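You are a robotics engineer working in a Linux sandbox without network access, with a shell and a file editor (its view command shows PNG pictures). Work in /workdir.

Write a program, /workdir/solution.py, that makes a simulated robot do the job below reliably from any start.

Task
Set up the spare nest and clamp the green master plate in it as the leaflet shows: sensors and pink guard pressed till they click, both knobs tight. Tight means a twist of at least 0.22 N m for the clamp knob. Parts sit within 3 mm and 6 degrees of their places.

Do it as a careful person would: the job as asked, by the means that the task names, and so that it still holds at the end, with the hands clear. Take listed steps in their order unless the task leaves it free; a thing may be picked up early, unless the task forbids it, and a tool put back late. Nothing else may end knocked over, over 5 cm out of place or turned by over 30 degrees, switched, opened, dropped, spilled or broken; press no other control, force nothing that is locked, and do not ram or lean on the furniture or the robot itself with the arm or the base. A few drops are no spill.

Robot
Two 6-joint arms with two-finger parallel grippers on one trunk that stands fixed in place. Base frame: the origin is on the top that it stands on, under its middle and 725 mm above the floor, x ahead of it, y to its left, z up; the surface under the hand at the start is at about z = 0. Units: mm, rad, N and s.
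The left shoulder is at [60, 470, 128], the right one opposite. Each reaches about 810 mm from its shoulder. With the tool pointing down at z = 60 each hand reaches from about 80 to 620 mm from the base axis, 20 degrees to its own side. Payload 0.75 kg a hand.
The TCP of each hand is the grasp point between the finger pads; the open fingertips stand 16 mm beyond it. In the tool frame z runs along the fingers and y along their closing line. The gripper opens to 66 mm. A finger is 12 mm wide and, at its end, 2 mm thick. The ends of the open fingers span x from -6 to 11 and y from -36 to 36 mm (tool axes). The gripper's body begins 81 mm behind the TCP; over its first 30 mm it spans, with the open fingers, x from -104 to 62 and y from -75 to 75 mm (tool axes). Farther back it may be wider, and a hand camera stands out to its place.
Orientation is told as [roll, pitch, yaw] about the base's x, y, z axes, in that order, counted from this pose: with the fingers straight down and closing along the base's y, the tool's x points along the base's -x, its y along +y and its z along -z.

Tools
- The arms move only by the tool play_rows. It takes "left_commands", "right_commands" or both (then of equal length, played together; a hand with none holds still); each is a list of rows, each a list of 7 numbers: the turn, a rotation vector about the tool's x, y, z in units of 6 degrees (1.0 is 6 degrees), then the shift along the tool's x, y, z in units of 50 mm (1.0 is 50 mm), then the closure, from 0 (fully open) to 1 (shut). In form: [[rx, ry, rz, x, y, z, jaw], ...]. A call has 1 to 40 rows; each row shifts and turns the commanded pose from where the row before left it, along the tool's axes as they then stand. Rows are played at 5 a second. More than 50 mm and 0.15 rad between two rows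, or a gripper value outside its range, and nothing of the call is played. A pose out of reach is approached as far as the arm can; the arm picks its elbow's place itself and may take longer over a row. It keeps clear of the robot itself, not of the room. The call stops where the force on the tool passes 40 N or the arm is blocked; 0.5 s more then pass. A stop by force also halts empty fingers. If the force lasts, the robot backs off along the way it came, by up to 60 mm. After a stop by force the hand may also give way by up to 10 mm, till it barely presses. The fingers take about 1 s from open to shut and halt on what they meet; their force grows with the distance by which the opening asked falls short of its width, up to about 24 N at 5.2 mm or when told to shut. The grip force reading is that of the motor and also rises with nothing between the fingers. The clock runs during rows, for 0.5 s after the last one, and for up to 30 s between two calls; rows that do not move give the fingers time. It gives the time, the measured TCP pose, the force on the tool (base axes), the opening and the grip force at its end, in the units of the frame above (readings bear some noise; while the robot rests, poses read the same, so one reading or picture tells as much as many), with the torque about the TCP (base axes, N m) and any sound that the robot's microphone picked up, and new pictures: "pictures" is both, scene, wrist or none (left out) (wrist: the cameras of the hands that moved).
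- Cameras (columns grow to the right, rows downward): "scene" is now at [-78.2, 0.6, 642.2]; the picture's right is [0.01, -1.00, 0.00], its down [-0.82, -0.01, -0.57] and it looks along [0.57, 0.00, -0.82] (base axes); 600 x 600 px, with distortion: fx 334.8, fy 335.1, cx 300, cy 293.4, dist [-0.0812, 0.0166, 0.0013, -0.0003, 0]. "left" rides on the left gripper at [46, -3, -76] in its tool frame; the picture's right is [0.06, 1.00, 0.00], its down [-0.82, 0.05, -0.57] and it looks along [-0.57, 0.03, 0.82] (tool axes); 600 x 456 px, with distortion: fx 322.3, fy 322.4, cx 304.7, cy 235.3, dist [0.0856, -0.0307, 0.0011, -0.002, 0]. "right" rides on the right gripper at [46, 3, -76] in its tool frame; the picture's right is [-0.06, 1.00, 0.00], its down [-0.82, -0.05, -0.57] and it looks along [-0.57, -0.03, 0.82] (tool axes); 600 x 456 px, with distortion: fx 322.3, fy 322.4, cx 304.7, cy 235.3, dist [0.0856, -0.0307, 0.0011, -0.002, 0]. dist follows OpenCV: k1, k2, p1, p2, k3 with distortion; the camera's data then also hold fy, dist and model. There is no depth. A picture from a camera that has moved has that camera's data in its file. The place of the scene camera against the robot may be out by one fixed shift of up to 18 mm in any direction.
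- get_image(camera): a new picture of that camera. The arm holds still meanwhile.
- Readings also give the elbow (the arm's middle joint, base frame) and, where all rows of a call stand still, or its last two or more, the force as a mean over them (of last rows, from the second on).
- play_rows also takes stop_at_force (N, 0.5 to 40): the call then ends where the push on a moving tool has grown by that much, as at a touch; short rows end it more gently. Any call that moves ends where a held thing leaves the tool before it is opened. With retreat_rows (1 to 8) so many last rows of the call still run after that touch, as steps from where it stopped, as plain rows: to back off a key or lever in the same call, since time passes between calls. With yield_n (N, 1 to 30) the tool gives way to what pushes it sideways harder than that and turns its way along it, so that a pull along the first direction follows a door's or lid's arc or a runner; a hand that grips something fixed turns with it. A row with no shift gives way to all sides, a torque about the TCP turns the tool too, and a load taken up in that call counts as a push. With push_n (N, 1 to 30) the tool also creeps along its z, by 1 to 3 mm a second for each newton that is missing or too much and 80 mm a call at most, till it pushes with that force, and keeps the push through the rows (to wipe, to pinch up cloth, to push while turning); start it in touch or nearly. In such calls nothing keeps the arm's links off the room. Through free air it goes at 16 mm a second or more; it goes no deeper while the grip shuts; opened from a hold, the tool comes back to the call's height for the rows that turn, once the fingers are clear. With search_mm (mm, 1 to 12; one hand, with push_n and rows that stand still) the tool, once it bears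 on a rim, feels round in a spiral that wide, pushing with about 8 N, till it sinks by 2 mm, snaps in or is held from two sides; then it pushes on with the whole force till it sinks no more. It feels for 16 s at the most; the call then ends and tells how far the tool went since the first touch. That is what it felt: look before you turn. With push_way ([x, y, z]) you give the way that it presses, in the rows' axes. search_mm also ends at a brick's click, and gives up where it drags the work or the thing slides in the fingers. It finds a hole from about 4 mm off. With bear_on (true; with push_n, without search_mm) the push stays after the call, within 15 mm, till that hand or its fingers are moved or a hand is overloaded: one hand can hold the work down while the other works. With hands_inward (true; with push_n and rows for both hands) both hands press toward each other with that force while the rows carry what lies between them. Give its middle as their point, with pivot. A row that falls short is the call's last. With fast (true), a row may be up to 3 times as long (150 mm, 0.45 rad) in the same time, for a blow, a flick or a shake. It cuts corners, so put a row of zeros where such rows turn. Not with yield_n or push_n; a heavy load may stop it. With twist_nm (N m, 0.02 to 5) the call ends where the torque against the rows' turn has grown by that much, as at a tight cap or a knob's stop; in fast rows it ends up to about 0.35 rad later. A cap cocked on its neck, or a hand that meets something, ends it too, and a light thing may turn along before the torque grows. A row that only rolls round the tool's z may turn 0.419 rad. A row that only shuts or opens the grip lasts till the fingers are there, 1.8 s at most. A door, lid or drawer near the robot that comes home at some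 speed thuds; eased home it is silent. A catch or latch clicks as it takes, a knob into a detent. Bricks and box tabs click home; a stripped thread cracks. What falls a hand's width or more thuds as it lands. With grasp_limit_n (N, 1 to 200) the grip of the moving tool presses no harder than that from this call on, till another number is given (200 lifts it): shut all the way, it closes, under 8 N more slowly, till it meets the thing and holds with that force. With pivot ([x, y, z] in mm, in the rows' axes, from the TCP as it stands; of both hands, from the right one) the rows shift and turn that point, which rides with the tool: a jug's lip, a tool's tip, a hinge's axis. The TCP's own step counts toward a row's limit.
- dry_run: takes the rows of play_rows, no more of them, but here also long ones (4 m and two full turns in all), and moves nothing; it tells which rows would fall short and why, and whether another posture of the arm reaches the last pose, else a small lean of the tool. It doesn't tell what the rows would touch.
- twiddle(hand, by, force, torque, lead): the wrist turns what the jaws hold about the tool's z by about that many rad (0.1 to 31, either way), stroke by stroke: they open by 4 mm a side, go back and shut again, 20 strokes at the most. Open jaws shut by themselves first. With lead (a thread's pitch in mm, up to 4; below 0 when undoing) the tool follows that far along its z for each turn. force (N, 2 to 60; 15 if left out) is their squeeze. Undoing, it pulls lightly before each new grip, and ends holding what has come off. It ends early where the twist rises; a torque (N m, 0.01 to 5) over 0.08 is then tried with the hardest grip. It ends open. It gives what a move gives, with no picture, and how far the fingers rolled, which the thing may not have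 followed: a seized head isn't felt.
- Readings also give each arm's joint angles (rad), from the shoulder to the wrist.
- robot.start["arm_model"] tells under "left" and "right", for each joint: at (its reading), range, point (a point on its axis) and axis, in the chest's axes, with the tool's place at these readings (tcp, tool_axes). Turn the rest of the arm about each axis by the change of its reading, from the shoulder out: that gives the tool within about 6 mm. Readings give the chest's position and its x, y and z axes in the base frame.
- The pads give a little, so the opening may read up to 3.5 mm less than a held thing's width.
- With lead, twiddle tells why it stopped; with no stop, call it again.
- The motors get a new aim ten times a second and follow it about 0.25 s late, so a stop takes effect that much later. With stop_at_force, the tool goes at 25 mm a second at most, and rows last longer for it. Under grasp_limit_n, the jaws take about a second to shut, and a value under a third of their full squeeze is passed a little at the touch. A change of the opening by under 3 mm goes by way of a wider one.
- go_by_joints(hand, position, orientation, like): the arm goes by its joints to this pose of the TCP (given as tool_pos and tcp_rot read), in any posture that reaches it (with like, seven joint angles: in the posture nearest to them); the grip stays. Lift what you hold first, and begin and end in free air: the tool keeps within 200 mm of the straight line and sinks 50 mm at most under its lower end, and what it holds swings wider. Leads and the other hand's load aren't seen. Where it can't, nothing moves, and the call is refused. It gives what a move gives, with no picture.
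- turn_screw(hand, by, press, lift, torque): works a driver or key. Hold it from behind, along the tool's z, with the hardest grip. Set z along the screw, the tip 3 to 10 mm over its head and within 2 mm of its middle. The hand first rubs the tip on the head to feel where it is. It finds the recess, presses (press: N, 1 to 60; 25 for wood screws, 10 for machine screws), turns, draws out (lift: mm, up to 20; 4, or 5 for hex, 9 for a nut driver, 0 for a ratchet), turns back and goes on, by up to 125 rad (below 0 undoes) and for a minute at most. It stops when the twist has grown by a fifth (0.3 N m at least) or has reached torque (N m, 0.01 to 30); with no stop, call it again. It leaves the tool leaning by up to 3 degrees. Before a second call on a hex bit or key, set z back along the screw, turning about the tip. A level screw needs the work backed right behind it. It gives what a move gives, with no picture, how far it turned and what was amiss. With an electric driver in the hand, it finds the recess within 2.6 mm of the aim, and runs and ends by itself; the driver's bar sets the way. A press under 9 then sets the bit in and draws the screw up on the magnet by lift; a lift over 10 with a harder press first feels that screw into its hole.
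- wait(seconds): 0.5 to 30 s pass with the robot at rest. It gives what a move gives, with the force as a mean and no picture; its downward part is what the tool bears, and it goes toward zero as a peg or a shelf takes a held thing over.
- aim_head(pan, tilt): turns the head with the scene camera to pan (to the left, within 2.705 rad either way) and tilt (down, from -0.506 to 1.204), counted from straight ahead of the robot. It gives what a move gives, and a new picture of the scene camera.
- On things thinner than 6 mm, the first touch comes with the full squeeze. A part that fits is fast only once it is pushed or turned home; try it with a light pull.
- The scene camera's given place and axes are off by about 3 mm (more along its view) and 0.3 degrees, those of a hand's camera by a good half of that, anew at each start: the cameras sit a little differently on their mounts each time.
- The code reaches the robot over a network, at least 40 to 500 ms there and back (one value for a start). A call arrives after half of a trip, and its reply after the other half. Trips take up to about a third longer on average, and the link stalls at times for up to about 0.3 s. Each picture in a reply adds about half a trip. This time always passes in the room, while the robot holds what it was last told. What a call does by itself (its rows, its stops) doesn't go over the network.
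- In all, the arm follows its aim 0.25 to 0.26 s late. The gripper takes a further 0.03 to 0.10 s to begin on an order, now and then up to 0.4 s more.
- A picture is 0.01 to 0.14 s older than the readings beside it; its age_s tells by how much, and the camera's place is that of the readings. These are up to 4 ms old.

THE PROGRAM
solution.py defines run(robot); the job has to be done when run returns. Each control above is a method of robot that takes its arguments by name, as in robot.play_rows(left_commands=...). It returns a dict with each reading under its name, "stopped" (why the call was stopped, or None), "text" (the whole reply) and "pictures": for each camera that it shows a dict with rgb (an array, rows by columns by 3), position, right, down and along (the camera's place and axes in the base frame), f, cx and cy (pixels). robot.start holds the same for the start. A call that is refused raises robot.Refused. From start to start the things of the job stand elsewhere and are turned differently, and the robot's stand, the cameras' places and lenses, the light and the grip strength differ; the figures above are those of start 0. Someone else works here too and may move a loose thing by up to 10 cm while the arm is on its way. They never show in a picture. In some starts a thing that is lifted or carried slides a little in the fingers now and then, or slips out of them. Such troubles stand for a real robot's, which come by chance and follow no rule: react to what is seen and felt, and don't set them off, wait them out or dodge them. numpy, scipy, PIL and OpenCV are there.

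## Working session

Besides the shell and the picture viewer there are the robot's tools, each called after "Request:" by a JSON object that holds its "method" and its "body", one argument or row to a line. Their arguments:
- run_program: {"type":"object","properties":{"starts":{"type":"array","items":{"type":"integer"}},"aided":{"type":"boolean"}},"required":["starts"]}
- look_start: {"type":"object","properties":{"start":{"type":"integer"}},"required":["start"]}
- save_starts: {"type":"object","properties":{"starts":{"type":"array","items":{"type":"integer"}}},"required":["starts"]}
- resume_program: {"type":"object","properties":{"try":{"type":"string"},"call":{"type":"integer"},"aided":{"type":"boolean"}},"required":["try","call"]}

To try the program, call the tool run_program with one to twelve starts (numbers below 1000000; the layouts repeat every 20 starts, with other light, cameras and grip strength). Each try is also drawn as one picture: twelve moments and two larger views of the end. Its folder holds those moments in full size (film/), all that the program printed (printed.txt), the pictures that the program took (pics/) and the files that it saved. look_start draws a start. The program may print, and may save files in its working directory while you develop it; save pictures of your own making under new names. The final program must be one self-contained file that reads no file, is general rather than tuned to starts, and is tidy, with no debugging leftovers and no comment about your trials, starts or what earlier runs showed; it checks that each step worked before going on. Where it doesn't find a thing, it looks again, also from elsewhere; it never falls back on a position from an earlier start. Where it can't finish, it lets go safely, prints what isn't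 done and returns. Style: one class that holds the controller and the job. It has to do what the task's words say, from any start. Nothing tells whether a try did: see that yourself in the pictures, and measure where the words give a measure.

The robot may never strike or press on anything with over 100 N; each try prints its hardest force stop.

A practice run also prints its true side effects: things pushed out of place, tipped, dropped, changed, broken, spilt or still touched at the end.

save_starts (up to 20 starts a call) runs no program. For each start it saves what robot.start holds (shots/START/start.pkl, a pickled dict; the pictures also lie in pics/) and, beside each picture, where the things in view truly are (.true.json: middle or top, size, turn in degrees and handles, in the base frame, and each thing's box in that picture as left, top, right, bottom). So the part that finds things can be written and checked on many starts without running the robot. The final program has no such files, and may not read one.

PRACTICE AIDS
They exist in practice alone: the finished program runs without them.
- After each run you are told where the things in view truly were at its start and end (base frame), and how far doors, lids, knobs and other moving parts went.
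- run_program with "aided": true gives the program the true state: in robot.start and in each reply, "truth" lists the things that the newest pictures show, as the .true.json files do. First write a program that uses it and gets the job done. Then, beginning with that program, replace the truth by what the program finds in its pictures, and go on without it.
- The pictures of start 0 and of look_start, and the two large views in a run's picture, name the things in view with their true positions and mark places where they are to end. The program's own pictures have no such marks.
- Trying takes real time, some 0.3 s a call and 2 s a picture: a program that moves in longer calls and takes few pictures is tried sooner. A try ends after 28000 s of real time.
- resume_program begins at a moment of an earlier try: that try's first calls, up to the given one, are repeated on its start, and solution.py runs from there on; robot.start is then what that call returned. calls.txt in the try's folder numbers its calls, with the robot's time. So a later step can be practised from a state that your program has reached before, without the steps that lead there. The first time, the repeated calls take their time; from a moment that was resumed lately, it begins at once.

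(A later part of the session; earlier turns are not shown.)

```bash
cd /workdir; ls; wc -l src/* dev/* exp/* ; cat mk.sh; cat src/a_math.py src/b_shapes.py
```

```text
__pycache__
dev
dry.sh
exp
lib
mk.sh
pics
runs
sheet.py
shots
solution.py
src
start0
tmp
   135 src/a_math.py
   188 src/b_shapes.py
   179 src/c_vision.py
    84 src/d_gripper.py
    86 src/e_kinds.py
   207 src/f_finding.py
    12 src/l_const.py
   288 src/m_job.py
   205 src/n_handle.py
    68 src/o_search.py
    66 dev/aid.py
    11 dev/dry.py
     4 dev/pics.py
    23 dev/rec.py
    16 dev/state.py
    15 dev/sv.py
    12 dev/tl.py
    74 dev/util.py
    37 exp/e1.py
    37 exp/e10.py
    50 exp/e11.py
    11 exp/e2.py
    28 exp/e3.py
    30 exp/e4.py
    27 exp/e5.py
    26 exp/e6.py
    20 exp/e7.py
    25 exp/e8.py
    17 exp/e9.py
    29 exp/k1.py
    36 exp/k2.py
    28 exp/s1.py
  2074 total
#!/bin/sh
# usage: mk.sh [exp file]  -> dev build with recorder
cd /workdir; cat src/[a-z]_*.py "$@" dev/rec.py > solution.py; python -m py_compile solution.py
"""Sets up the spare nest and clamps the master plate in it, in the order of the leaflet.

Units are mm, rad, N and s. Poses are 4 x 4 matrices. The work frame is the robot's base frame
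as the scene camera sees it, with the bench at z = 0. Both arms are calibrated on the nest's own
markings, and every part is measured with the hand cameras before and after it is moved.
"""
from types import SimpleNamespace

import cv2
import numpy as np
from scipy.optimize import least_squares
from scipy.spatial.transform import Rotation

# ---------------------------------------------------------------------------- poses

UP = np.array([0.0, 0.0, 1.0])


def shift(x=0.0, y=0.0, z=0.0):
    pose = np.eye(4)
    pose[:3, 3] = x, y, z
    return pose


def turn(x=0.0, y=0.0, z=0.0):
    """The pose that turns by this rotation vector."""
    pose = np.eye(4)
    pose[:3, :3] = cv2.Rodrigues(np.array([x, y, z], float))[0]
    return pose


def inverse(pose):
    back = np.eye(4)
    back[:3, :3] = pose[:3, :3].T
    back[:3, 3] = -pose[:3, 3] @ pose[:3, :3]
    return back


def carry(pose, points):
    return np.asarray(points, float) @ pose[:3, :3].T + pose[:3, 3]


def rotation_vector(matrix):
    return Rotation.from_matrix(matrix[:3, :3]).as_rotvec()


def nudged(pose, step):
    """The pose shifted by step[:3] and turned about its own origin by step[3:], in outer axes."""
    moved = turn(*step[3:]) @ pose
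    moved[:3, 3] = pose[:3, 3] + step[:3]
    return moved


def difference(pose, origin):
    """The step that nudges origin to pose."""
    return np.r_[pose[:3, 3] - origin[:3, 3], rotation_vector(pose[:3, :3] @ origin[:3, :3].T)]


def unit(vector):
    return vector / (np.linalg.norm(vector, axis=-1, keepdims=True) + 1e-12)


def heading(pose):
    return np.arctan2(pose[1, 0], pose[0, 0])


# ---------------------------------------------------------------------------- arms

HANDS = ("right", "left")
OTHER = {"right": "left", "left": "right"}
TOOL_DOWN = np.diag([-1.0, 1.0, -1.0, 1.0])
UPPER_ARM, FOREARM, HAND_LENGTH = np.array([59.5, 0.0, 300.0]), 300.0, 199.7
JOINT_LOW = np.array([-2.9, -1.6, 0.45, -2.9, 0.2, -2.9])
JOINT_HIGH = np.array([2.9, 1.15, 2.95, 2.9, 2.12, 2.9])
SMALLEST_MOVE = np.array([0.3, 3.0, 1.5, 0.5, 0.5, 0.5]) / 1000
FULL_OPENING = 66.0


def arm_frames(shoulder, q):
    """The frames of the upper arm, the forearm and the tool."""
    upper = shift(*shoulder) @ turn(z=q[0]) @ turn(y=q[1])
    fore = upper @ shift(*UPPER_ARM) @ turn(y=q[2])
    tool = fore @ shift(z=FOREARM) @ turn(z=q[3]) @ turn(y=q[4]) @ turn(z=q[5]) @ shift(z=HAND_LENGTH)
    return upper, fore, tool


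def joints_for(shoulder, tool):
    """The joint angles (elbow up) for one or many tool poses; stretched where out of reach."""
    x, y, z = np.moveaxis(tool[..., :3, 3] - HAND_LENGTH * tool[..., :3, 2] - shoulder, -1, 0)
    upper, crook = np.linalg.norm(UPPER_ARM), np.arctan2(UPPER_ARM[0], UPPER_ARM[2])
    bend = np.arccos(np.clip((x * x + y * y + z * z - upper ** 2 - FOREARM ** 2) / (2 * upper * FOREARM), -1, 1))
    waist = np.arctan2(y, x)
    pitch = np.arctan2(np.hypot(x, y), z) + bend - np.arctan2(FOREARM * np.sin(bend), upper + FOREARM * np.cos(bend))
    across = np.stack([-np.sin(waist), np.cos(waist), 0 * waist], -1)
    along = np.stack([np.cos(waist) * np.sin(pitch), np.sin(waist) * np.sin(pitch), np.cos(pitch)], -1)
    rest = np.stack([np.cross(across, along), across, along], -2) @ tool[..., :3, :3]
    return np.stack([waist, pitch - bend - crook, bend + crook, np.arctan2(rest[..., 1, 2], rest[..., 0, 2]),
                     np.arccos(np.clip(rest[..., 2, 2], -1, 1)), np.arctan2(rest[..., 2, 1], -rest[..., 2, 0])], -1)


def weight_torques(q):
    """Roughly what the arm's own weight asks of each joint, in N m."""
    hand = 0.8 * (np.sin(q[1] + q[2]) * np.cos(q[4]) + np.cos(q[1] + q[2]) * np.sin(q[4]) * np.cos(q[3]))
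    elbow = 4.0 * np.sin(q[1] + q[2]) + hand
    return np.array([0, 7.1 * np.sin(q[1] + 0.196) + elbow, elbow, 0, hand, 0])


def dead_band(q):
    """By how much the command must lead each joint to move it backwards and forwards."""
    load = weight_torques(q)
    backwards = np.array([-2, -12 - 4.2 * load[1], -15, -3.5, -4 - 6 * load[4], -2.5])
    forwards = np.array([2, 3 - 0.75 * load[1], 3, 3.5, 4 - 6 * load[4], 2.5])
    return backwards / 1000, forwards / 1000


# An arm's errors: joint zeros, bending under load, the shoulder's place, the camera's seat.
ERROR_SPREAD = np.r_[[0.03, 0.02, 0.02, 0.05, 0.05, 0.05], [0.001, 0.002, 0.005],
                     [12, 12, 8], [0.1, 0.1, 0.1], [0.003, 0.003, 0.003]]


def joint_errors(errors, q):
    return errors[:6] + np.array([0, errors[6], errors[7], 0, errors[8], 0]) * (weight_torques(q) - [0, 7, 4, 0, 0, 0])


def true_tool(shoulder, errors, q):
    return arm_frames(shoulder + errors[9:12], q + joint_errors(errors, q))[2]


def tool_reading(reply, hand):
    pose = np.eye(4)
    pose[:3, :3] = Rotation.from_euler("xyz", reply[hand + "_tcp_rot"]).as_matrix()
    pose[:3, 3] = reply[hand + "_tool_pos"]
    return pose @ TOOL_DOWN


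# ---------------------------------------------------------------------------- shapes
#
# A solid is a row (round, x, y, foot, top, a, b): an upright cone with the radii a and b at its
# foot and top, or a box with the half sides a and b. A crease is a sample of a visible edge:
# its point, its tangent, the normals of its two faces and the change of tone outward across it
# (zero where that depends on the light).

BRIGHTER, DARKER, LESS_RED, ANY_TONE = (1, 0, 0), (-1, 0, 0), (0, -1, 0), (0, 0, 0)


def creases(points, tangents, one_face, other_face, tone=ANY_TONE):
    return np.stack(np.broadcast_arrays(points, tangents, one_face, other_face, np.array(tone, float)), 1)


def spokes(count):
    angles = (np.arange(count) + 0.5) * 2 * np.pi / count
    return np.c_[np.cos(angles), np.sin(angles), np.zeros(count)]


def ring(x, y, z, radius, tone=ANY_TONE, face=UP):
    """A circle on a level face."""
    out = spokes(int(12 + 1.5 * radius))
    return creases([x, y, z] + radius * out, np.cross(UP, out), face, face, tone)


def line(start, end, one_face=UP, other_face=UP, tone=ANY_TONE, spacing=3.5):
    start, end = np.array(start, float), np.array(end, float)
    count = int(np.clip(np.linalg.norm(end - start) / spacing, 2, 24))
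    shares = (np.arange(count)[:, None] + 1) / (count + 1)
    return creases(start + shares * (end - start), unit(end - start), one_face, other_face, tone)


def corners(x, y, z, a, b):
    return np.array([[x - a, y - b, z], [x + a, y - b, z], [x + a, y + b, z], [x - a, y + b, z]], float)


def polygon(points, tone):
    """An anticlockwise outline on a top face."""
    return np.concatenate([line(a, b, tone=tone) for a, b in zip(points, np.roll(points, -1, 0))])


def hull_points(solid):
    is_round, x, y, foot, top, a, b = solid
    if is_round:
        return np.r_[[x, y, foot] + a * spokes(16), [x, y, top] + b * spokes(16)]
    return np.r_[corners(x, y, foot, a, b), corners(x, y, top, a, b)]


def shape_of(solids=(), marks=(), colour=None):
    solids = np.array(solids, float).reshape(-1, 7)
    hull = np.concatenate([np.zeros((0, 3)), *map(hull_points, solids)])
    return SimpleNamespace(solids=solids, creases=np.concatenate([np.zeros((0, 5, 3)), *marks]), hull=hull,
                           bounds=(hull.min(0, initial=np.inf), hull.max(0, initial=-np.inf)),
                           colours=[colour] * len(solids))


def joined(*shapes):
    whole = shape_of(np.concatenate([shape.solids for shape in shapes]), [shape.creases for shape in shapes])
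    whole.colours = [colour for shape in shapes for colour in shape.colours]
    return whole


def turned(profile, colour=None, x=0.0, y=0.0):
    """A turned body from its (radius, height) corners, foot first."""
    profile = np.array([(0, profile[0][1]), *profile, (0, profile[-1][1])], float)
    slopes = unit(np.diff(profile, axis=0))
    rims = []
    for (radius, z), below, above in zip(profile[1:-1], slopes, slopes[1:]):
        if below @ above < 0.85:
            out = spokes(int(12 + 2 * radius))
            faces = [out * slope[1] - UP * slope[0] for slope in (below, above)]
            rims.append(creases([x, y, z] + radius * out, np.cross(UP, out), *faces))
    cones = [(1, x, y, z0, z1, r0, r1) for (r0, z0), (r1, z1) in zip(profile, profile[1:]) if z1 > z0]
    return shape_of(cones, rims, colour)


def box(length, width, height, colour=None, x=0.0, y=0.0, bevel=0.0):
    foot, rise, edges = corners(x, y, bevel, length / 2 - bevel, width / 2 - bevel), (height - 2 * bevel) * UP, []
    sides = np.array([[0, -1, 0], [1, 0, 0], [0, 1, 0], [-1, 0, 0]], float)
    for i, (a, b) in enumerate(zip(foot, np.roll(foot, -1, 0))):
        edges += [line(a, b, sides[i], -UP), line(a + rise, b + rise, sides[i], UP), line(a, a + rise, sides[i], sides[i - 1])]
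    return shape_of([(0, x, y, 0, height, length / 2, width / 2)], edges, colour)


def bores(height, *holes):
    """The mouths of holes (x, radius) that go right through."""
    return shape_of(marks=[ring(x, 0, z, radius, face=face)
                           for x, radius in holes for z, face in ((height, UP), (0, -UP))])


def distance(shape, points):
    """How far points (in the shape's axes) lie outside the shape; negative inside."""
    is_round, x, y, foot, top, a, b = shape.solids.T
    dx, dy, z = np.abs(points[..., :1] - x), np.abs(points[..., 1:2] - y), points[..., 2:]
    radius = a + (b - a) * np.clip((z - foot) / (top - foot), 0, 1)
    gaps = np.stack([np.where(is_round, np.hypot(dx, dy) - radius, dx - a),
                     np.where(is_round, -np.inf, dy - b), np.maximum(foot - z, z - top)])
    return (np.linalg.norm(np.maximum(gaps, 0), axis=0) + np.minimum(gaps.max(0), 0)).min(-1)


def surface_points(shape):
    sides = [side for eye in 1000 * spokes(3) for side in limbs(shape, eye)]
    return np.r_[shape.hull, np.concatenate([shape.creases, *sides])[::2, 0]]


def limbs(shape, eye):
    """The lines along which the round solids turn out of sight."""
    lines = []
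    for _, x, y, foot, top, a, b in shape.solids[(shape.solids[:, 0] > 0) & (shape.solids[:, 4] > shape.solids[:, 3] + 4)]:
        grazing = (a + (b - a) * (eye[2] - foot) / (top - foot)) / (np.hypot(eye[0] - x, eye[1] - y) + 1e-9)
        if abs(grazing) < 0.95:
            for angle in np.arctan2(eye[1] - y, eye[0] - x) + np.arccos(grazing) * np.array([-1, 1]):
                out = np.array([np.cos(angle), np.sin(angle), 0])
                ends = [x, y, foot] + a * out, [x, y, top] + b * out
                lines.append(line(*ends, unit(eye - ends[0]), unit(eye - ends[0]), spacing=2.5))
    return lines


# ---------------------------------------------------------------------------- the kit

NEST_TOP, NEST_FLOOR = 16.0, 5.0
SOCKETS = [(35.1, -45.0), (-50.0, -35.0)]
POCKETS = {"long block": (90.0, 54.8, 7.3, 36.3), "medium block": (7.0, 67.8, 9.3, 28.3),
           "short block": (-77.0, 77.7, 11.3, 20.3)}
PIN_HOLES = [(94.9, -95.6), (-116.0, -95.6), (-116.0, 21.3)]
POST_HOLES = [(127.5, 49.8), (127.5, -40.1)]
STUD_X, STUD_Y, DOWEL_Y, STUD_TOP = 10.0, 132.1, 157.1, 86.0
PLATE_SEAT, PLATE_TOP = (4.3, -0.2, 54.0), 4.8
SLOT_ANGLES = [-0.3, 29.5, -30.0, -44.2, -59.0, -89.7, -134.6, -150.0, 180.4, 149.0, 135.4, 119.4]


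def nest_shape():
    marks = [polygon(corners(0, 0, NEST_TOP, 144.9, 175.0), DARKER),
             ring(-80, 143, NEST_TOP, 21.65, DARKER), ring(-80, 143, NEST_TOP, 24.0, BRIGHTER)]
    marks += [polygon(corners(x, y, NEST_TOP, a, b), BRIGHTER) for x, y, a, b in POCKETS.values()]
    marks += [ring(x, y, NEST_TOP, 10.4, LESS_RED) for x, y in SOCKETS]
    marks += [ring(x, y, NEST_TOP, 5.05, BRIGHTER) for x, y in PIN_HOLES]
    marks += [ring(x, y, NEST_TOP, 3.9, BRIGHTER) for x, y in POST_HOLES]
    marks += [ring(x, y, NEST_TOP, radius, tone) for x, y, _ in corners(0.3, 0, 0, 127.3, 158.2)
              for radius, tone in ((2.3, BRIGHTER), (5.7, DARKER))]
    studs = [turned([(3.7, NEST_TOP), (3.7, STUD_TOP - 0.8), (3.0, STUD_TOP)], "grey", STUD_X, side * STUD_Y)
             for side in (-1, 1)]
    dowels = [shape_of([(1, STUD_X, side * DOWEL_Y, NEST_TOP, 72.5, 3.0, 3.0)], colour="grey") for side in (-1, 1)]
    return joined(shape_of([(0, 0, 0, 0, NEST_TOP, 145, 175)], marks, "grey"), *studs, *dowels)


def plate_shape():
    """The master plate, with its origin under the boss."""
    rim = [(113.7, -111.2), (113.7, 111.5), (-209.3, 111.5), (-209.3, 76.3), (-132.1, 76.3), (-132.1, -111.2)]
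    marks = [polygon(np.array([(x, y, PLATE_TOP + 1.1) for x, y in rim]), ANY_TONE), ring(-81.2, 0.8, PLATE_TOP + 1, 7.4, DARKER)]
    marks += [ring(x - PLATE_SEAT[0], y - PLATE_SEAT[1], PLATE_TOP, 5.1) for x, y in PIN_HOLES]
    marks += [ring(x, y, PLATE_TOP, 2.8, BRIGHTER) for x, y in ((36.6, 72.3), (18.0, 72.5), (37.8, 41.1), (18.2, 40.8))]
    marks += [polygon(carry(turn(z=np.radians(angle)), corners(48.5, 0, PLATE_TOP, 11, 0.9)), BRIGHTER)[np.r_[:6, 8:14]]
              for angle in SLOT_ANGLES]
    sheet = shape_of([(0, -9.2, 0.15, 0, PLATE_TOP, 122.9, 111.35), (0, -170.7, 93.9, 0, PLATE_TOP, 38.6, 17.6)], marks, "green")
    return joined(sheet, turned([(7.3, PLATE_TOP), (4.3, PLATE_TOP + 2.6), (3.7, PLATE_TOP + 10.4)], "green"))


NEST = nest_shape()
NEST_FACE = shape_of([(0, 0, 0, NEST_TOP - 0.1, NEST_TOP, 145, 175)], colour="grey")
NEST_MARKS = shape_of([(0, x, y, NEST_TOP - 0.1, NEST_TOP, a, b) for x, y, a, b in POCKETS.values()]
                      + [(1, x, y, NEST_TOP - 0.1, NEST_TOP, 6, 6) for x, y in SOCKETS + PIN_HOLES + POST_HOLES]
                      + [(1, x, y, NEST_TOP - 0.1, NEST_TOP, 6, 6) for x, y, _ in corners(0.3, 0, 0, 127.3, 158.2)]
                      + [(1, -80, 143, NEST_TOP - 0.1, NEST_TOP, 25, 25), (0, -134, 0, NEST_TOP - 0.1, NEST_TOP, 9, 100)] + NEST.solids[1:].tolist())
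SHAPES = {
    "sensor": joined(turned([(4.5, 0), (5, 1), (5, 11), (8.85, 11), (8.85, 15.8)], "grey"), turned([(8.85, 15.8), (8.85, 44.6)], "orange")),
    "long block": box(72, 14, 50, "grey", bevel=0.65),
    "medium block": box(56, 18, 50, "grey", bevel=0.65),
    "short block": box(40, 22, 50, "grey", bevel=0.65),
    "pin": turned([(4.7, 0), (4.7, 11), (13.5, 11), (13.5, 13.5), (7.25, 13.5), (7.25, 49), (4.2, 49), (4.2, 54.3), (1.5, 58.4)], "grey"),
    "post": turned([(2.8, 0), (3.7, 1.75), (3.7, 11), (8, 11), (8, 56.2), (2.95, 71)], "grey"),
    "pillar": joined(box(53, 24, 43, "black"), bores(43, (-12.5, 4.5), (12.5, 4.5))),
    "plate": plate_shape(),
    "finger": joined(box(71, 22, 10, "red", bevel=0.15), bores(10, (0, 4.5), (25, 3.5))),
    "collar": joined(turned([(11, 0), (11, 9)], "brass"), bores(9, (0, 4.4))),
    "knob": turned([(8.4, 0), (8.4, 15.7), (16.9, 15.7), (16.9, 27.7), (13.2, 30.3)], "black"),
    "guard": turned([(12.7, 0), (12.7, 17.7), (10.7, 21.6)], "pink"),
}


RACK = box(125, 238, 15, "black")
WALL = box(200, 1700, 900, x=100)
RAILS = box(210, 190, 36, x=-9)
LEAFLET = joined(*[box(200 - 12 * tier, 436, 18 * tier + 18, x=265 + 6 * tier, y=-6) for tier in range(15)])
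POLE = turned([(58, 0), (58, 25), (42, 25), (42, 700)])
ARM_BASE = turned([(108, 0), (108, 15), (75, 15), (75, 175)])
# The colours of parts, each with the least half width of a patch that could be a part.
PART_COLOURS = {"orange": 5.5, "red": 4.0, "pink": 6.0, "brass": 3.0, "green": np.inf, "black": 6.0, "grey": 3.5}
```

```bash
cd /workdir; cat src/c_vision.py src/d_gripper.py src/e_kinds.py
```

```text
# ---------------------------------------------------------------------------- cameras

TONE_AXES = np.array([[1 / 3, 0.45, -0.25], [1 / 3, 0.0, 0.5], [1 / 3, -0.45, -0.25]], np.float32)


def camera_pose(picture):
    pose = shift(*picture["position"])
    pose[:3, :3] = Rotation.from_matrix(np.array([picture[axis] for axis in ("right", "down", "along")]).T).as_matrix()
    return pose


def view_of(picture, pose):
    """A picture as brightness, redness and greenness, with its camera and a mask of usable pixels."""
    rgb = np.asarray(picture["rgb"], np.float32)
    free = np.zeros(rgb.shape[:2], np.float32)
    free[2:-2, 2:-2] = 1
    return SimpleNamespace(rgb=rgb, tones=rgb @ TONE_AXES, free=free, pose=pose, lens=np.array(picture["dist"], float),
                           focal=np.array([picture["f"], picture["fy"]]), centre=np.array([picture["cx"], picture["cy"]]))


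def seen_from(view, pose, **changes):
    return SimpleNamespace(**{**vars(view), "pose": pose, **changes})


def project(view, points):
    pose = view.pose.astype(points.dtype)
    seen = (points - pose[:3, 3]) @ pose[:3, :3]
    depth = np.maximum(seen[..., 2], 1.0)
    x, y = np.clip(seen[..., 0] / depth, -5, 5), np.clip(seen[..., 1] / depth, -5, 5)
    spread = np.minimum(x * x + y * y, 2.0)
    (k1, k2, p1, p2, _), (fx, fy), (cx, cy) = view.lens.tolist(), view.focal.tolist(), view.centre.tolist()
    scale = 1 + spread * (k1 + k2 * spread) + 2 * (p1 * y + p2 * x)
    return np.stack([(x * scale + p2 * spread) * fx + cx, (y * scale + p1 * spread) * fy + cy], -1)


def rays(view, pixels):
    matrix = np.r_[np.c_[np.diag(view.focal), view.centre], [[0, 0, 1]]]
    flat = cv2.undistortPoints(np.array(pixels, float).reshape(-1, 1, 2), matrix, view.lens)[:, 0]
    return np.c_[flat, np.ones(len(flat))] @ view.pose[:3, :3].T


def at_height(view, pixels, z):
    ways = rays(view, pixels)
    return view.pose[:3, 3] + ways * ((z - view.pose[2, 3]) / np.minimum(ways[:, 2], -1e-3))[:, None]


def sample(image, pixels):
    flat = pixels.reshape(-1, 2).astype(np.float32)
    padded = np.resize(flat, (len(flat) // 1000 + 1, 1000, 2))
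    values = cv2.remap(image, padded, None, cv2.INTER_LINEAR, borderMode=cv2.BORDER_REPLICATE)
    return values.reshape(-1, *image.shape[2:])[:len(flat)].reshape(*pixels.shape[:-1], *image.shape[2:])


def paint_hull(image, pixels, value):
    cv2.fillConvexPoly(image, cv2.convexHull(np.round(pixels * 8).astype(np.int32)), value, shift=3)


def pixels_and_normals(view, points, tangents):
    pixels = project(view, points)
    along = unit(project(view, points + 0.2 * tangents) - pixels)
    return pixels, np.stack([-along[..., 1], along[..., 0]], -1)


# ---------------------------------------------------------------------------- fitting shapes to edges


def outline(view, shape, pose, others=()):
    """The creases of the shape that the view should show, past itself and the other things."""
    eye = carry(inverse(pose), view.pose[:3, 3])
    edges = np.concatenate([shape.creases, *limbs(shape, eye)])
    ways = unit(eye - edges[:, 0])
    shown = np.maximum((edges[:, 2] * ways).sum(1), (edges[:, 3] * ways).sum(1)) > 0.05
    shown &= sample(view.free, project(view, carry(pose, edges[:, 0]))) > 0.99
    edges, ways = edges[shown], ways[shown]
    sight = edges[:, None, 0] + ways[:, None] * np.geomspace(1, 90, 22)[:, None]
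    shown = np.ones(len(edges), bool)
    if len(shape.solids):
        shown = distance(shape, sight).min(1) > np.clip(distance(shape, edges[:, 0]), -0.7, 0) - 0.2
    for other in others:
        shown &= distance(other.shape, carry(inverse(other.pose) @ pose, sight[:, 4:])).min(1) > 1.0
    return edges[shown]


def tone_step(change, tones):
    """The size of a change of tone, counted along the expected one where that is known."""
    return np.where(tones.any(-1), (change * tones).sum(-1), np.linalg.norm(change, axis=-1))


def best_poses(view, edges, poses, blur, count=1):
    """Of many candidate poses, those whose outline lies best on the picture's edges."""
    tones = cv2.GaussianBlur(view.tones, (0, 0), blur)
    edges = edges[::len(edges) // 130 + 1].astype(np.float32)
    scores = []
    for batch in np.array_split(poses.astype(np.float32), len(poses) // 300 + 1):
        points, tangents = (edges[:, i] @ batch[:, :3, :3].transpose(0, 2, 1) for i in (0, 1))
        pixels, normals = pixels_and_normals(view, points + batch[:, None, :3, 3], tangents)
        outer, inner = sample(tones, pixels + blur * normals), sample(tones, pixels - blur * normals)
        steps = tone_step(outer - inner, edges[:, 4]) / (np.maximum(outer[..., 0], inner[..., 0]) + 20)
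        scores.append((np.tanh(steps / 0.12) * sample(view.free, pixels)).sum(1))
    return poses[np.argsort(-np.concatenate(scores))[:count]]


def match_edges(view, edges, pose, reach):
    """For each crease, the nearest strong edge across it: its pixel, normal and whether there is one."""
    pixels, normals = pixels_and_normals(view, carry(pose, edges[:, 0]), edges[:, 1] @ pose[:3, :3].T)
    offsets = np.arange(-reach - 1, reach + 1.01, 0.5)
    across = pixels[:, None] + normals[:, None] * offsets[:, None]
    aside = 0.7 * normals[:, None, ::-1] * [1, -1]
    profile = (sample(view.tones, across + aside) + sample(view.tones, across - aside)) / 2
    steps = tone_step(profile[:, 2:] - profile[:, :-2], edges[:, None, 4]) / (profile[..., :1].mean(1) + 20)
    peaks = (steps[:, 1:-1] >= steps[:, :-2]) & (steps[:, 1:-1] > steps[:, 2:])
    merit = peaks * np.sqrt(np.maximum(steps[:, 1:-1], 0)) * np.exp(-0.5 * (offsets[2:-2] / reach) ** 2)
    best, rows = merit.argmax(1), np.arange(len(edges))
    before, peak, after = (steps[rows, best + i] for i in range(3))
    offset = offsets[best + 2] + 0.25 * np.clip((before - after) / np.minimum(before - 2 * peak + after, -1e-6), -1, 1)
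    found = peaks[rows, best] & (peak > 0.025) & (sample(view.free, across[:, [0, -1]]).min(1) > 0.99)
    return pixels + normals * offset[:, None], normals, found


def fit_shape(views, shape, expected, spread, pivot, others=(), start=None, reaches=(5, 3, 2, 1.5)):
    """Moves the shape onto the edges in the views, held to the expected pose by the given spread.

    Gives the pose, the share and number of creases that lie on an edge, and the covariance of
    the step about the pivot (a point in outer axes).
    """
    spread = np.asarray(spread, float)
    origin = shift(*pivot)
    local = inverse(origin) @ expected
    step = np.zeros(6) if start is None else difference(start @ inverse(local), origin)
    pose = nudged(origin, step) @ local
    probes = np.diag([0.1] * 3 + [0.001] * 3)
    for reach in reaches:
        matches = []
        for view in views:
            edges = outline(view, shape, pose, others)
            matches.append((view, edges[:, 0], *match_edges(view, edges, pose, reach)))
        found = np.concatenate([match[4] for match in matches])

        def misses(trial):
            trial_pose = nudged(origin, trial) @ local
            return np.concatenate([((project(view, carry(trial_pose, points)) - pixels) * normals).sum(1)
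                                   for view, points, pixels, normals, _ in matches])

        miss = misses(step)
        slopes = np.array([(misses(step + probe) - miss) / probe.max() for probe in probes]).T
        for width in reach * np.array([0.7, 0.5, 0.35, 0.3]):
            weighted = slopes.T * found / (1 + (miss / width) ** 2) ** 2
            information = weighted @ slopes + np.diag(spread ** -2)
            change = -np.linalg.solve(information, weighted @ miss + step / spread ** 2)
            step, miss = step + change, miss + slopes @ change
        pose = nudged(origin, step) @ local
    on_edge = int((found & (np.abs(miss) < 0.8)).sum())
    return SimpleNamespace(pose=pose, share=on_edge / max(len(found), 1), count=on_edge, step=step,
                           covariance=np.linalg.inv(information))


def best_fit(views, shape, expected, spread, pivot, others, ranges, reaches=(4, 3, 2, 1.5), count=3):
    """Fits from the expected pose and from the best of a grid of steps; a far fit must be clearly better."""
    edges = outline(views[0], shape, expected, others)
    if len(edges) < 10:
        return SimpleNamespace(pose=expected, share=0.0, count=0, step=np.zeros(6))
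    starts = best_poses(views[0], edges, poses_around(expected, pivot, *ranges), 1.5, count)
    fits = [fit_shape(views, shape, expected, spread, pivot, others, start, reaches) for start in (expected, *starts)]
    return max(fits, key=lambda fit: fit.count * fit.share * (1.15 if fit is fits[0] else 1))


def poses_around(pose, pivot, *ranges):
    """The pose nudged about the pivot by every combination of the six ranges of steps."""
    steps = np.stack(np.meshgrid(*ranges), -1).reshape(-1, 6)
    moves = np.tile(np.eye(4), (len(steps), 1, 1))
    moves[:, :3, :3] = Rotation.from_rotvec(steps[:, 3:]).as_matrix()
    moves[:, :3, 3] = pivot + steps[:, :3]
    return moves @ shift(*-pivot) @ pose


def span(limit, spacing):
    return np.arange(-round(limit / spacing), round(limit / spacing) + 1) * spacing


# ---------------------------------------------------------------------------- the gripper

# Cross-sections (z, x from, x to, y from, y to) in tool axes; a finger's y counts from its pad.
FINGER_SECTIONS = [(17, -2.5, 8, 0, 2), (-8, -7, 13, 0, 12), (-32, -11, 18, 0, 22)]
KNUCKLE_SECTIONS = [(-42, -26, 26, 3, 30), (-66, -26, 26, 3, 60)]
BODY_SECTIONS = [[(-42, -26, 26, 22, 55), (-66, -26, 26, 22, 75)], [(-42, -26, 26, -55, -22), (-66, -26, 26, -75, -22)],
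                 [(-66, -25, 25, -75, 75), (-95, -25, 25, -75, 75)],
                 [(-68, 25, 62, -15, 15), (-100, 25, 62, -15, 15)], [(-88, -104, -25, -28, 28), (-135, -104, -25, -28, 28)],
                 [(-95, -40, 40, -35, 35), (-240, -40, 40, -35, 35)]]
FINGER_RIM = np.array([(-9.28, 0.2, -25), (-2.16, 0.2, 17.03), (7.98, 0.2, 17.03), (7.98, 1.44, 17.03), (14.5, 14.92, -15)])


def skin(near, far, spacing):
    """Points on the surface between two cross-sections."""
    def filled(low, high):
        return np.linspace(low, high, int(np.max(np.abs(np.subtract(high, low))) / spacing) + 2)

    points = []
    for layer, (z, x0, x1, y0, y1) in enumerate(filled(near, far)):
        grid = np.stack(np.meshgrid(filled(x0, x1), filled(y0, y1), [z]), -1)[:, :, 0]
        points += [grid.reshape(-1, 3)] if layer == 0 else [grid[0], grid[-1], grid[1:-1, 0], grid[1:-1, -1]]
    return np.concatenate(points)


FINGER_POINTS = np.concatenate([skin(near, far, spacing) for near, far, spacing in zip(FINGER_SECTIONS, FINGER_SECTIONS[1:], (9, 13))])
BODY_POINTS = np.concatenate([skin(near, far, spacing) for (near, far), spacing in zip(BODY_SECTIONS, (25, 25, 30, 20, 25, 50))])


def both_fingers(points, opening):
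    outward = points + [0, opening / 2, 0]
    return outward, outward * [1, -1, 1]


def finger_points(opening):
    return np.concatenate(both_fingers(FINGER_POINTS, opening))


def fingertips_shape(opening):
    """The edges of the fingers that the hand's own camera sees against the room."""
    one, other = both_fingers(FINGER_RIM, opening)
    ends = [(0, 1), (1, 2), (3, 4)]
    sides = [(one[b], one[a]) for a, b in ends] + [(other[a], other[b]) for a, b in ends]
    return shape_of(marks=[line(*side, -UP, -UP, BRIGHTER, spacing=1.5) for side in sides])


def mask_fingers(view, tool, opening):
    blocked = np.zeros(view.free.shape, np.uint8)
    for points in (np.r_[FINGER_POINTS, [(-12, 0, -55), (20, 30, -45)]], skin(*KNUCKLE_SECTIONS, 12)):
        for side in both_fingers(points, opening):
            paint_hull(blocked, project(view, carry(tool, side)), 1)
    view.free[cv2.dilate(blocked, np.ones((5, 5), np.uint8)) > 0] = 0


def reaching(shoulder, point, lean=0.0, roll=0.0):
    """The tool at the point, pointing down and leaning away from the shoulder."""
    bearing = np.arctan2(point[1] - shoulder[1], point[0] - shoulder[0])
    return shift(*point) @ turn(z=bearing) @ turn(y=-lean) @ TOOL_DOWN @ turn(z=roll)


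# ---------------------------------------------------------------------------- the room as a relief

RELIEF_CORNER, RELIEF_CELL, RELIEF_CELLS = np.array([-250.0, -850.0]), 2.0, np.array([600, 850])


def relief_of(things):
    """Maps of the things' heights: narrowed by 4 mm, exact, and widened by 2, 10 and 22 mm."""
    heights = np.zeros(RELIEF_CELLS[::-1], np.float32)
    hulls = [carry(thing.pose, hull_points(solid)) for thing in things for solid in thing.shape.solids]
    for hull in sorted(hulls, key=lambda points: points[:, 2].max()):
        paint_hull(heights, (hull[:, :2] - RELIEF_CORNER) / RELIEF_CELL, hull[:, 2].max())
    close, near, wide = (cv2.dilate(heights, cv2.getStructuringElement(cv2.MORPH_ELLIPSE, (size, size))) for size in (3, 11, 23))
    return SimpleNamespace(core=cv2.erode(heights, np.ones((5, 5))), exact=heights, close=close, near=near, wide=wide)


def headroom(heights, poses, points):
    """For each pose, how far the points that ride with it stay above the map."""
    least = [np.zeros(0)]
    for first in range(0, len(poses), 500):
        placed = poses[first:first + 500, :3].astype(np.float32) @ np.c_[points, np.ones(len(points))].T.astype(np.float32)
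        columns, rows = ((placed[:, axis] - float(RELIEF_CORNER[axis])) / RELIEF_CELL for axis in (0, 1))
        least.append((placed[:, 2] - cv2.remap(heights, columns, rows, cv2.INTER_NEAREST)).min(1))
    return np.concatenate(least)


# ---------------------------------------------------------------------------- kinds of parts

ACROSS, BACKWARDS, ALONG, ENDWISE = np.eye(4), turn(z=np.pi), turn(z=np.pi / 2), turn(x=np.pi / 2)
UPRIGHT, FLAT, ON_END, UPSIDE_DOWN = np.eye(4), turn(x=np.pi / 2), turn(y=np.pi / 2), turn(y=np.pi)


RESTING = np.array([20, 20, 0.5, 0.004, 0.004, 0.3])
LEANING = np.array([20, 20, 1.5, 0.3, 0.3, 0.3])
# The share of a part's creases that a good picture shows, where that is less than usual.
CLARITY = {"sensor": 0.7, "pin": 0.66, "finger": 0.8, "knob": 0.74, "guard": 0.76}


def all_round(tilts, spins):
    """Each tilt at every heading that looks different."""
    counts = [1 if spins > 2 and abs(tilt[2, 2]) > 0.99 else 12 if spins == 2 else 24 for tilt in tilts]
    return [turn(z=index * np.pi / 12) @ tilt for tilt, count in zip(tilts, counts) for index in range(count)]


def grasps_of(shape, grips, pad):
    """The tool's poses in the part's axes, pitched all round each closing axis."""
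    grasps = []
    for height, closing, width, depths in grips:
        for rank, depth in enumerate(depths):
            for pitch in np.radians(np.arange(-180, 180, 5)):
                tool = shift(z=height) @ closing @ turn(y=pitch) @ TOOL_DOWN @ shift(x=-pad, z=-depth)
                if distance(shape, carry(tool, finger_points(width + 2))).min() > 0:
                    grasps.append(SimpleNamespace(tool=tool, width=width, cost=0.4 * rank + width / 100))
    return grasps


def kind_of(name, grips, rests, mouth, flips=False, spins=24, pad=2.5, seat_lean=1.1):
    """A kind of part.

    A grip is (height on the part's axis, closing axis, width, depths toward the fingertips), a rest
    is (attitude, cost of setting it down so), and the mouth is how far above its seat it first meets it.
    """
    shape = SHAPES[name]
    middle = shift(z=shape.bounds[1][2] / 2)
    overturns = (np.eye(4), middle @ turn(x=np.pi) @ inverse(middle)) if flips else (np.eye(4),)
    symmetries = np.array([turn(z=2 * np.pi * spin / spins) @ overturn for overturn in overturns for spin in range(spins)])
    centred = [(attitude @ inverse(middle), cost) for attitude, cost in rests]
    attitudes = all_round([UPRIGHT] + [attitude for attitude, _ in rests if attitude is not UPRIGHT], spins)
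    leanings = all_round([turn(y=angle) for angle in np.radians([35, 62, 118, 145]) if spins > 2], spins)
    rests = [(shift(z=-carry(pose, shape.hull)[:, 2].min()) @ pose, cost) for pose, cost in centred]
    return SimpleNamespace(name=name, shape=shape, grasps=grasps_of(shape, grips, pad), rests=rests, mouth=mouth, seat_lean=seat_lean,
                           spins=spins, is_round=spins > 2, middle=middle[:3, 3], symmetries=symmetries, attitudes=attitudes, leanings=leanings, clarity=CLARITY.get(name, 0.88), colour=shape.colours[-1], has_stem=name in ("sensor", "pin", "post"), points=surface_points(shape))


def block_kind(name, mouth, depth):
    length, width, height = np.subtract(*SHAPES[name].bounds[::-1])
    grips = [(height / 2, closing, size, (depth, 14)) for closing, size in ((ACROSS, width), (ALONG, length), (ENDWISE, height)) if size < 58]
    return kind_of(name, grips, [(UPRIGHT, 0), (FLAT, 1), (ON_END, 1.5)], mouth, flips=True, spins=2)


KINDS = {kind.name: kind for kind in (
    kind_of("sensor", [(32, ACROSS, 18, (2, 11))], [(UPRIGHT, 2), (ON_END, 1), (UPSIDE_DOWN, 0)], 11),
    block_kind("long block", 12, 9),
    block_kind("medium block", 12, 9),
    block_kind("short block", 12, 9),
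    kind_of("pin", [(33, ACROSS, 15, (2, 11))], [(UPRIGHT, 3), (turn(y=np.radians(100)), 1)], 11),
    kind_of("post", [(36, ACROSS, 16, (2, 11.5))], [(ON_END, 1)], 11),
    block_kind("pillar", 70, 6),
    kind_of("plate", [(PLATE_TOP + 6, closing, 8, (13,)) for closing in (ALONG, ALONG @ BACKWARDS)], [(UPRIGHT, 0)], 10,
            spins=1, seat_lean=0.05),
    kind_of("finger", [(5, closing @ spin, width, (12.5,)) for closing, width in ((ACROSS, 22), (ENDWISE, 10)) for spin in (ACROSS, BACKWARDS)],
            [(UPRIGHT, 0), (FLAT, 1), (ON_END, 1)], 27, flips=True, spins=1),
    kind_of("collar", [(4.5, ACROSS, 22, (13,))], [(UPRIGHT, 0), (ON_END, 3)], 17, flips=True),
    kind_of("knob", [(21.5, ACROSS, 34, (9, 12))], [(UPRIGHT, 0), (ON_END, 1), (UPSIDE_DOWN, 0)], 8, pad=0, seat_lean=0.02),
    kind_of("guard", [(11, ACROSS, 25.5, (9, 12))], [(UPRIGHT, 0), (ON_END, 1), (UPSIDE_DOWN, 0)], 8, seat_lean=0.5))}


def leaflet_steps():
    """The leaflet's steps in their order, each a list of kinds of parts with their seats in the nest's axes."""
    clamps = [shift(STUD_X, side * STUD_Y) @ turn(z=side * np.pi / 2) for side in (-1, 1)]
    return [[("sensor", shift(x, y, NEST_FLOOR)) for x, y in SOCKETS],
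            [(name, shift(x, y, NEST_FLOOR - 1) @ ALONG) for name, (x, y, _, _) in POCKETS.items()],
            [("pin", shift(x, y, NEST_FLOOR)) for x, y in PIN_HOLES],
            [("post", shift(x, y, NEST_FLOOR)) for x, y in POST_HOLES],
            [("pillar", clamp @ shift(x=12.5, z=NEST_TOP)) for clamp in clamps],
            [("plate", shift(*PLATE_SEAT))],
            [("finger", clamp @ shift(z=59)) for clamp in clamps],
            [("collar", clamp @ shift(z=69)) for clamp in clamps],
            [("knob", clamp @ shift(z=78)) for clamp in clamps],
            [("guard", shift(*PLATE_SEAT) @ shift(z=PLATE_TOP + 2))]]
```

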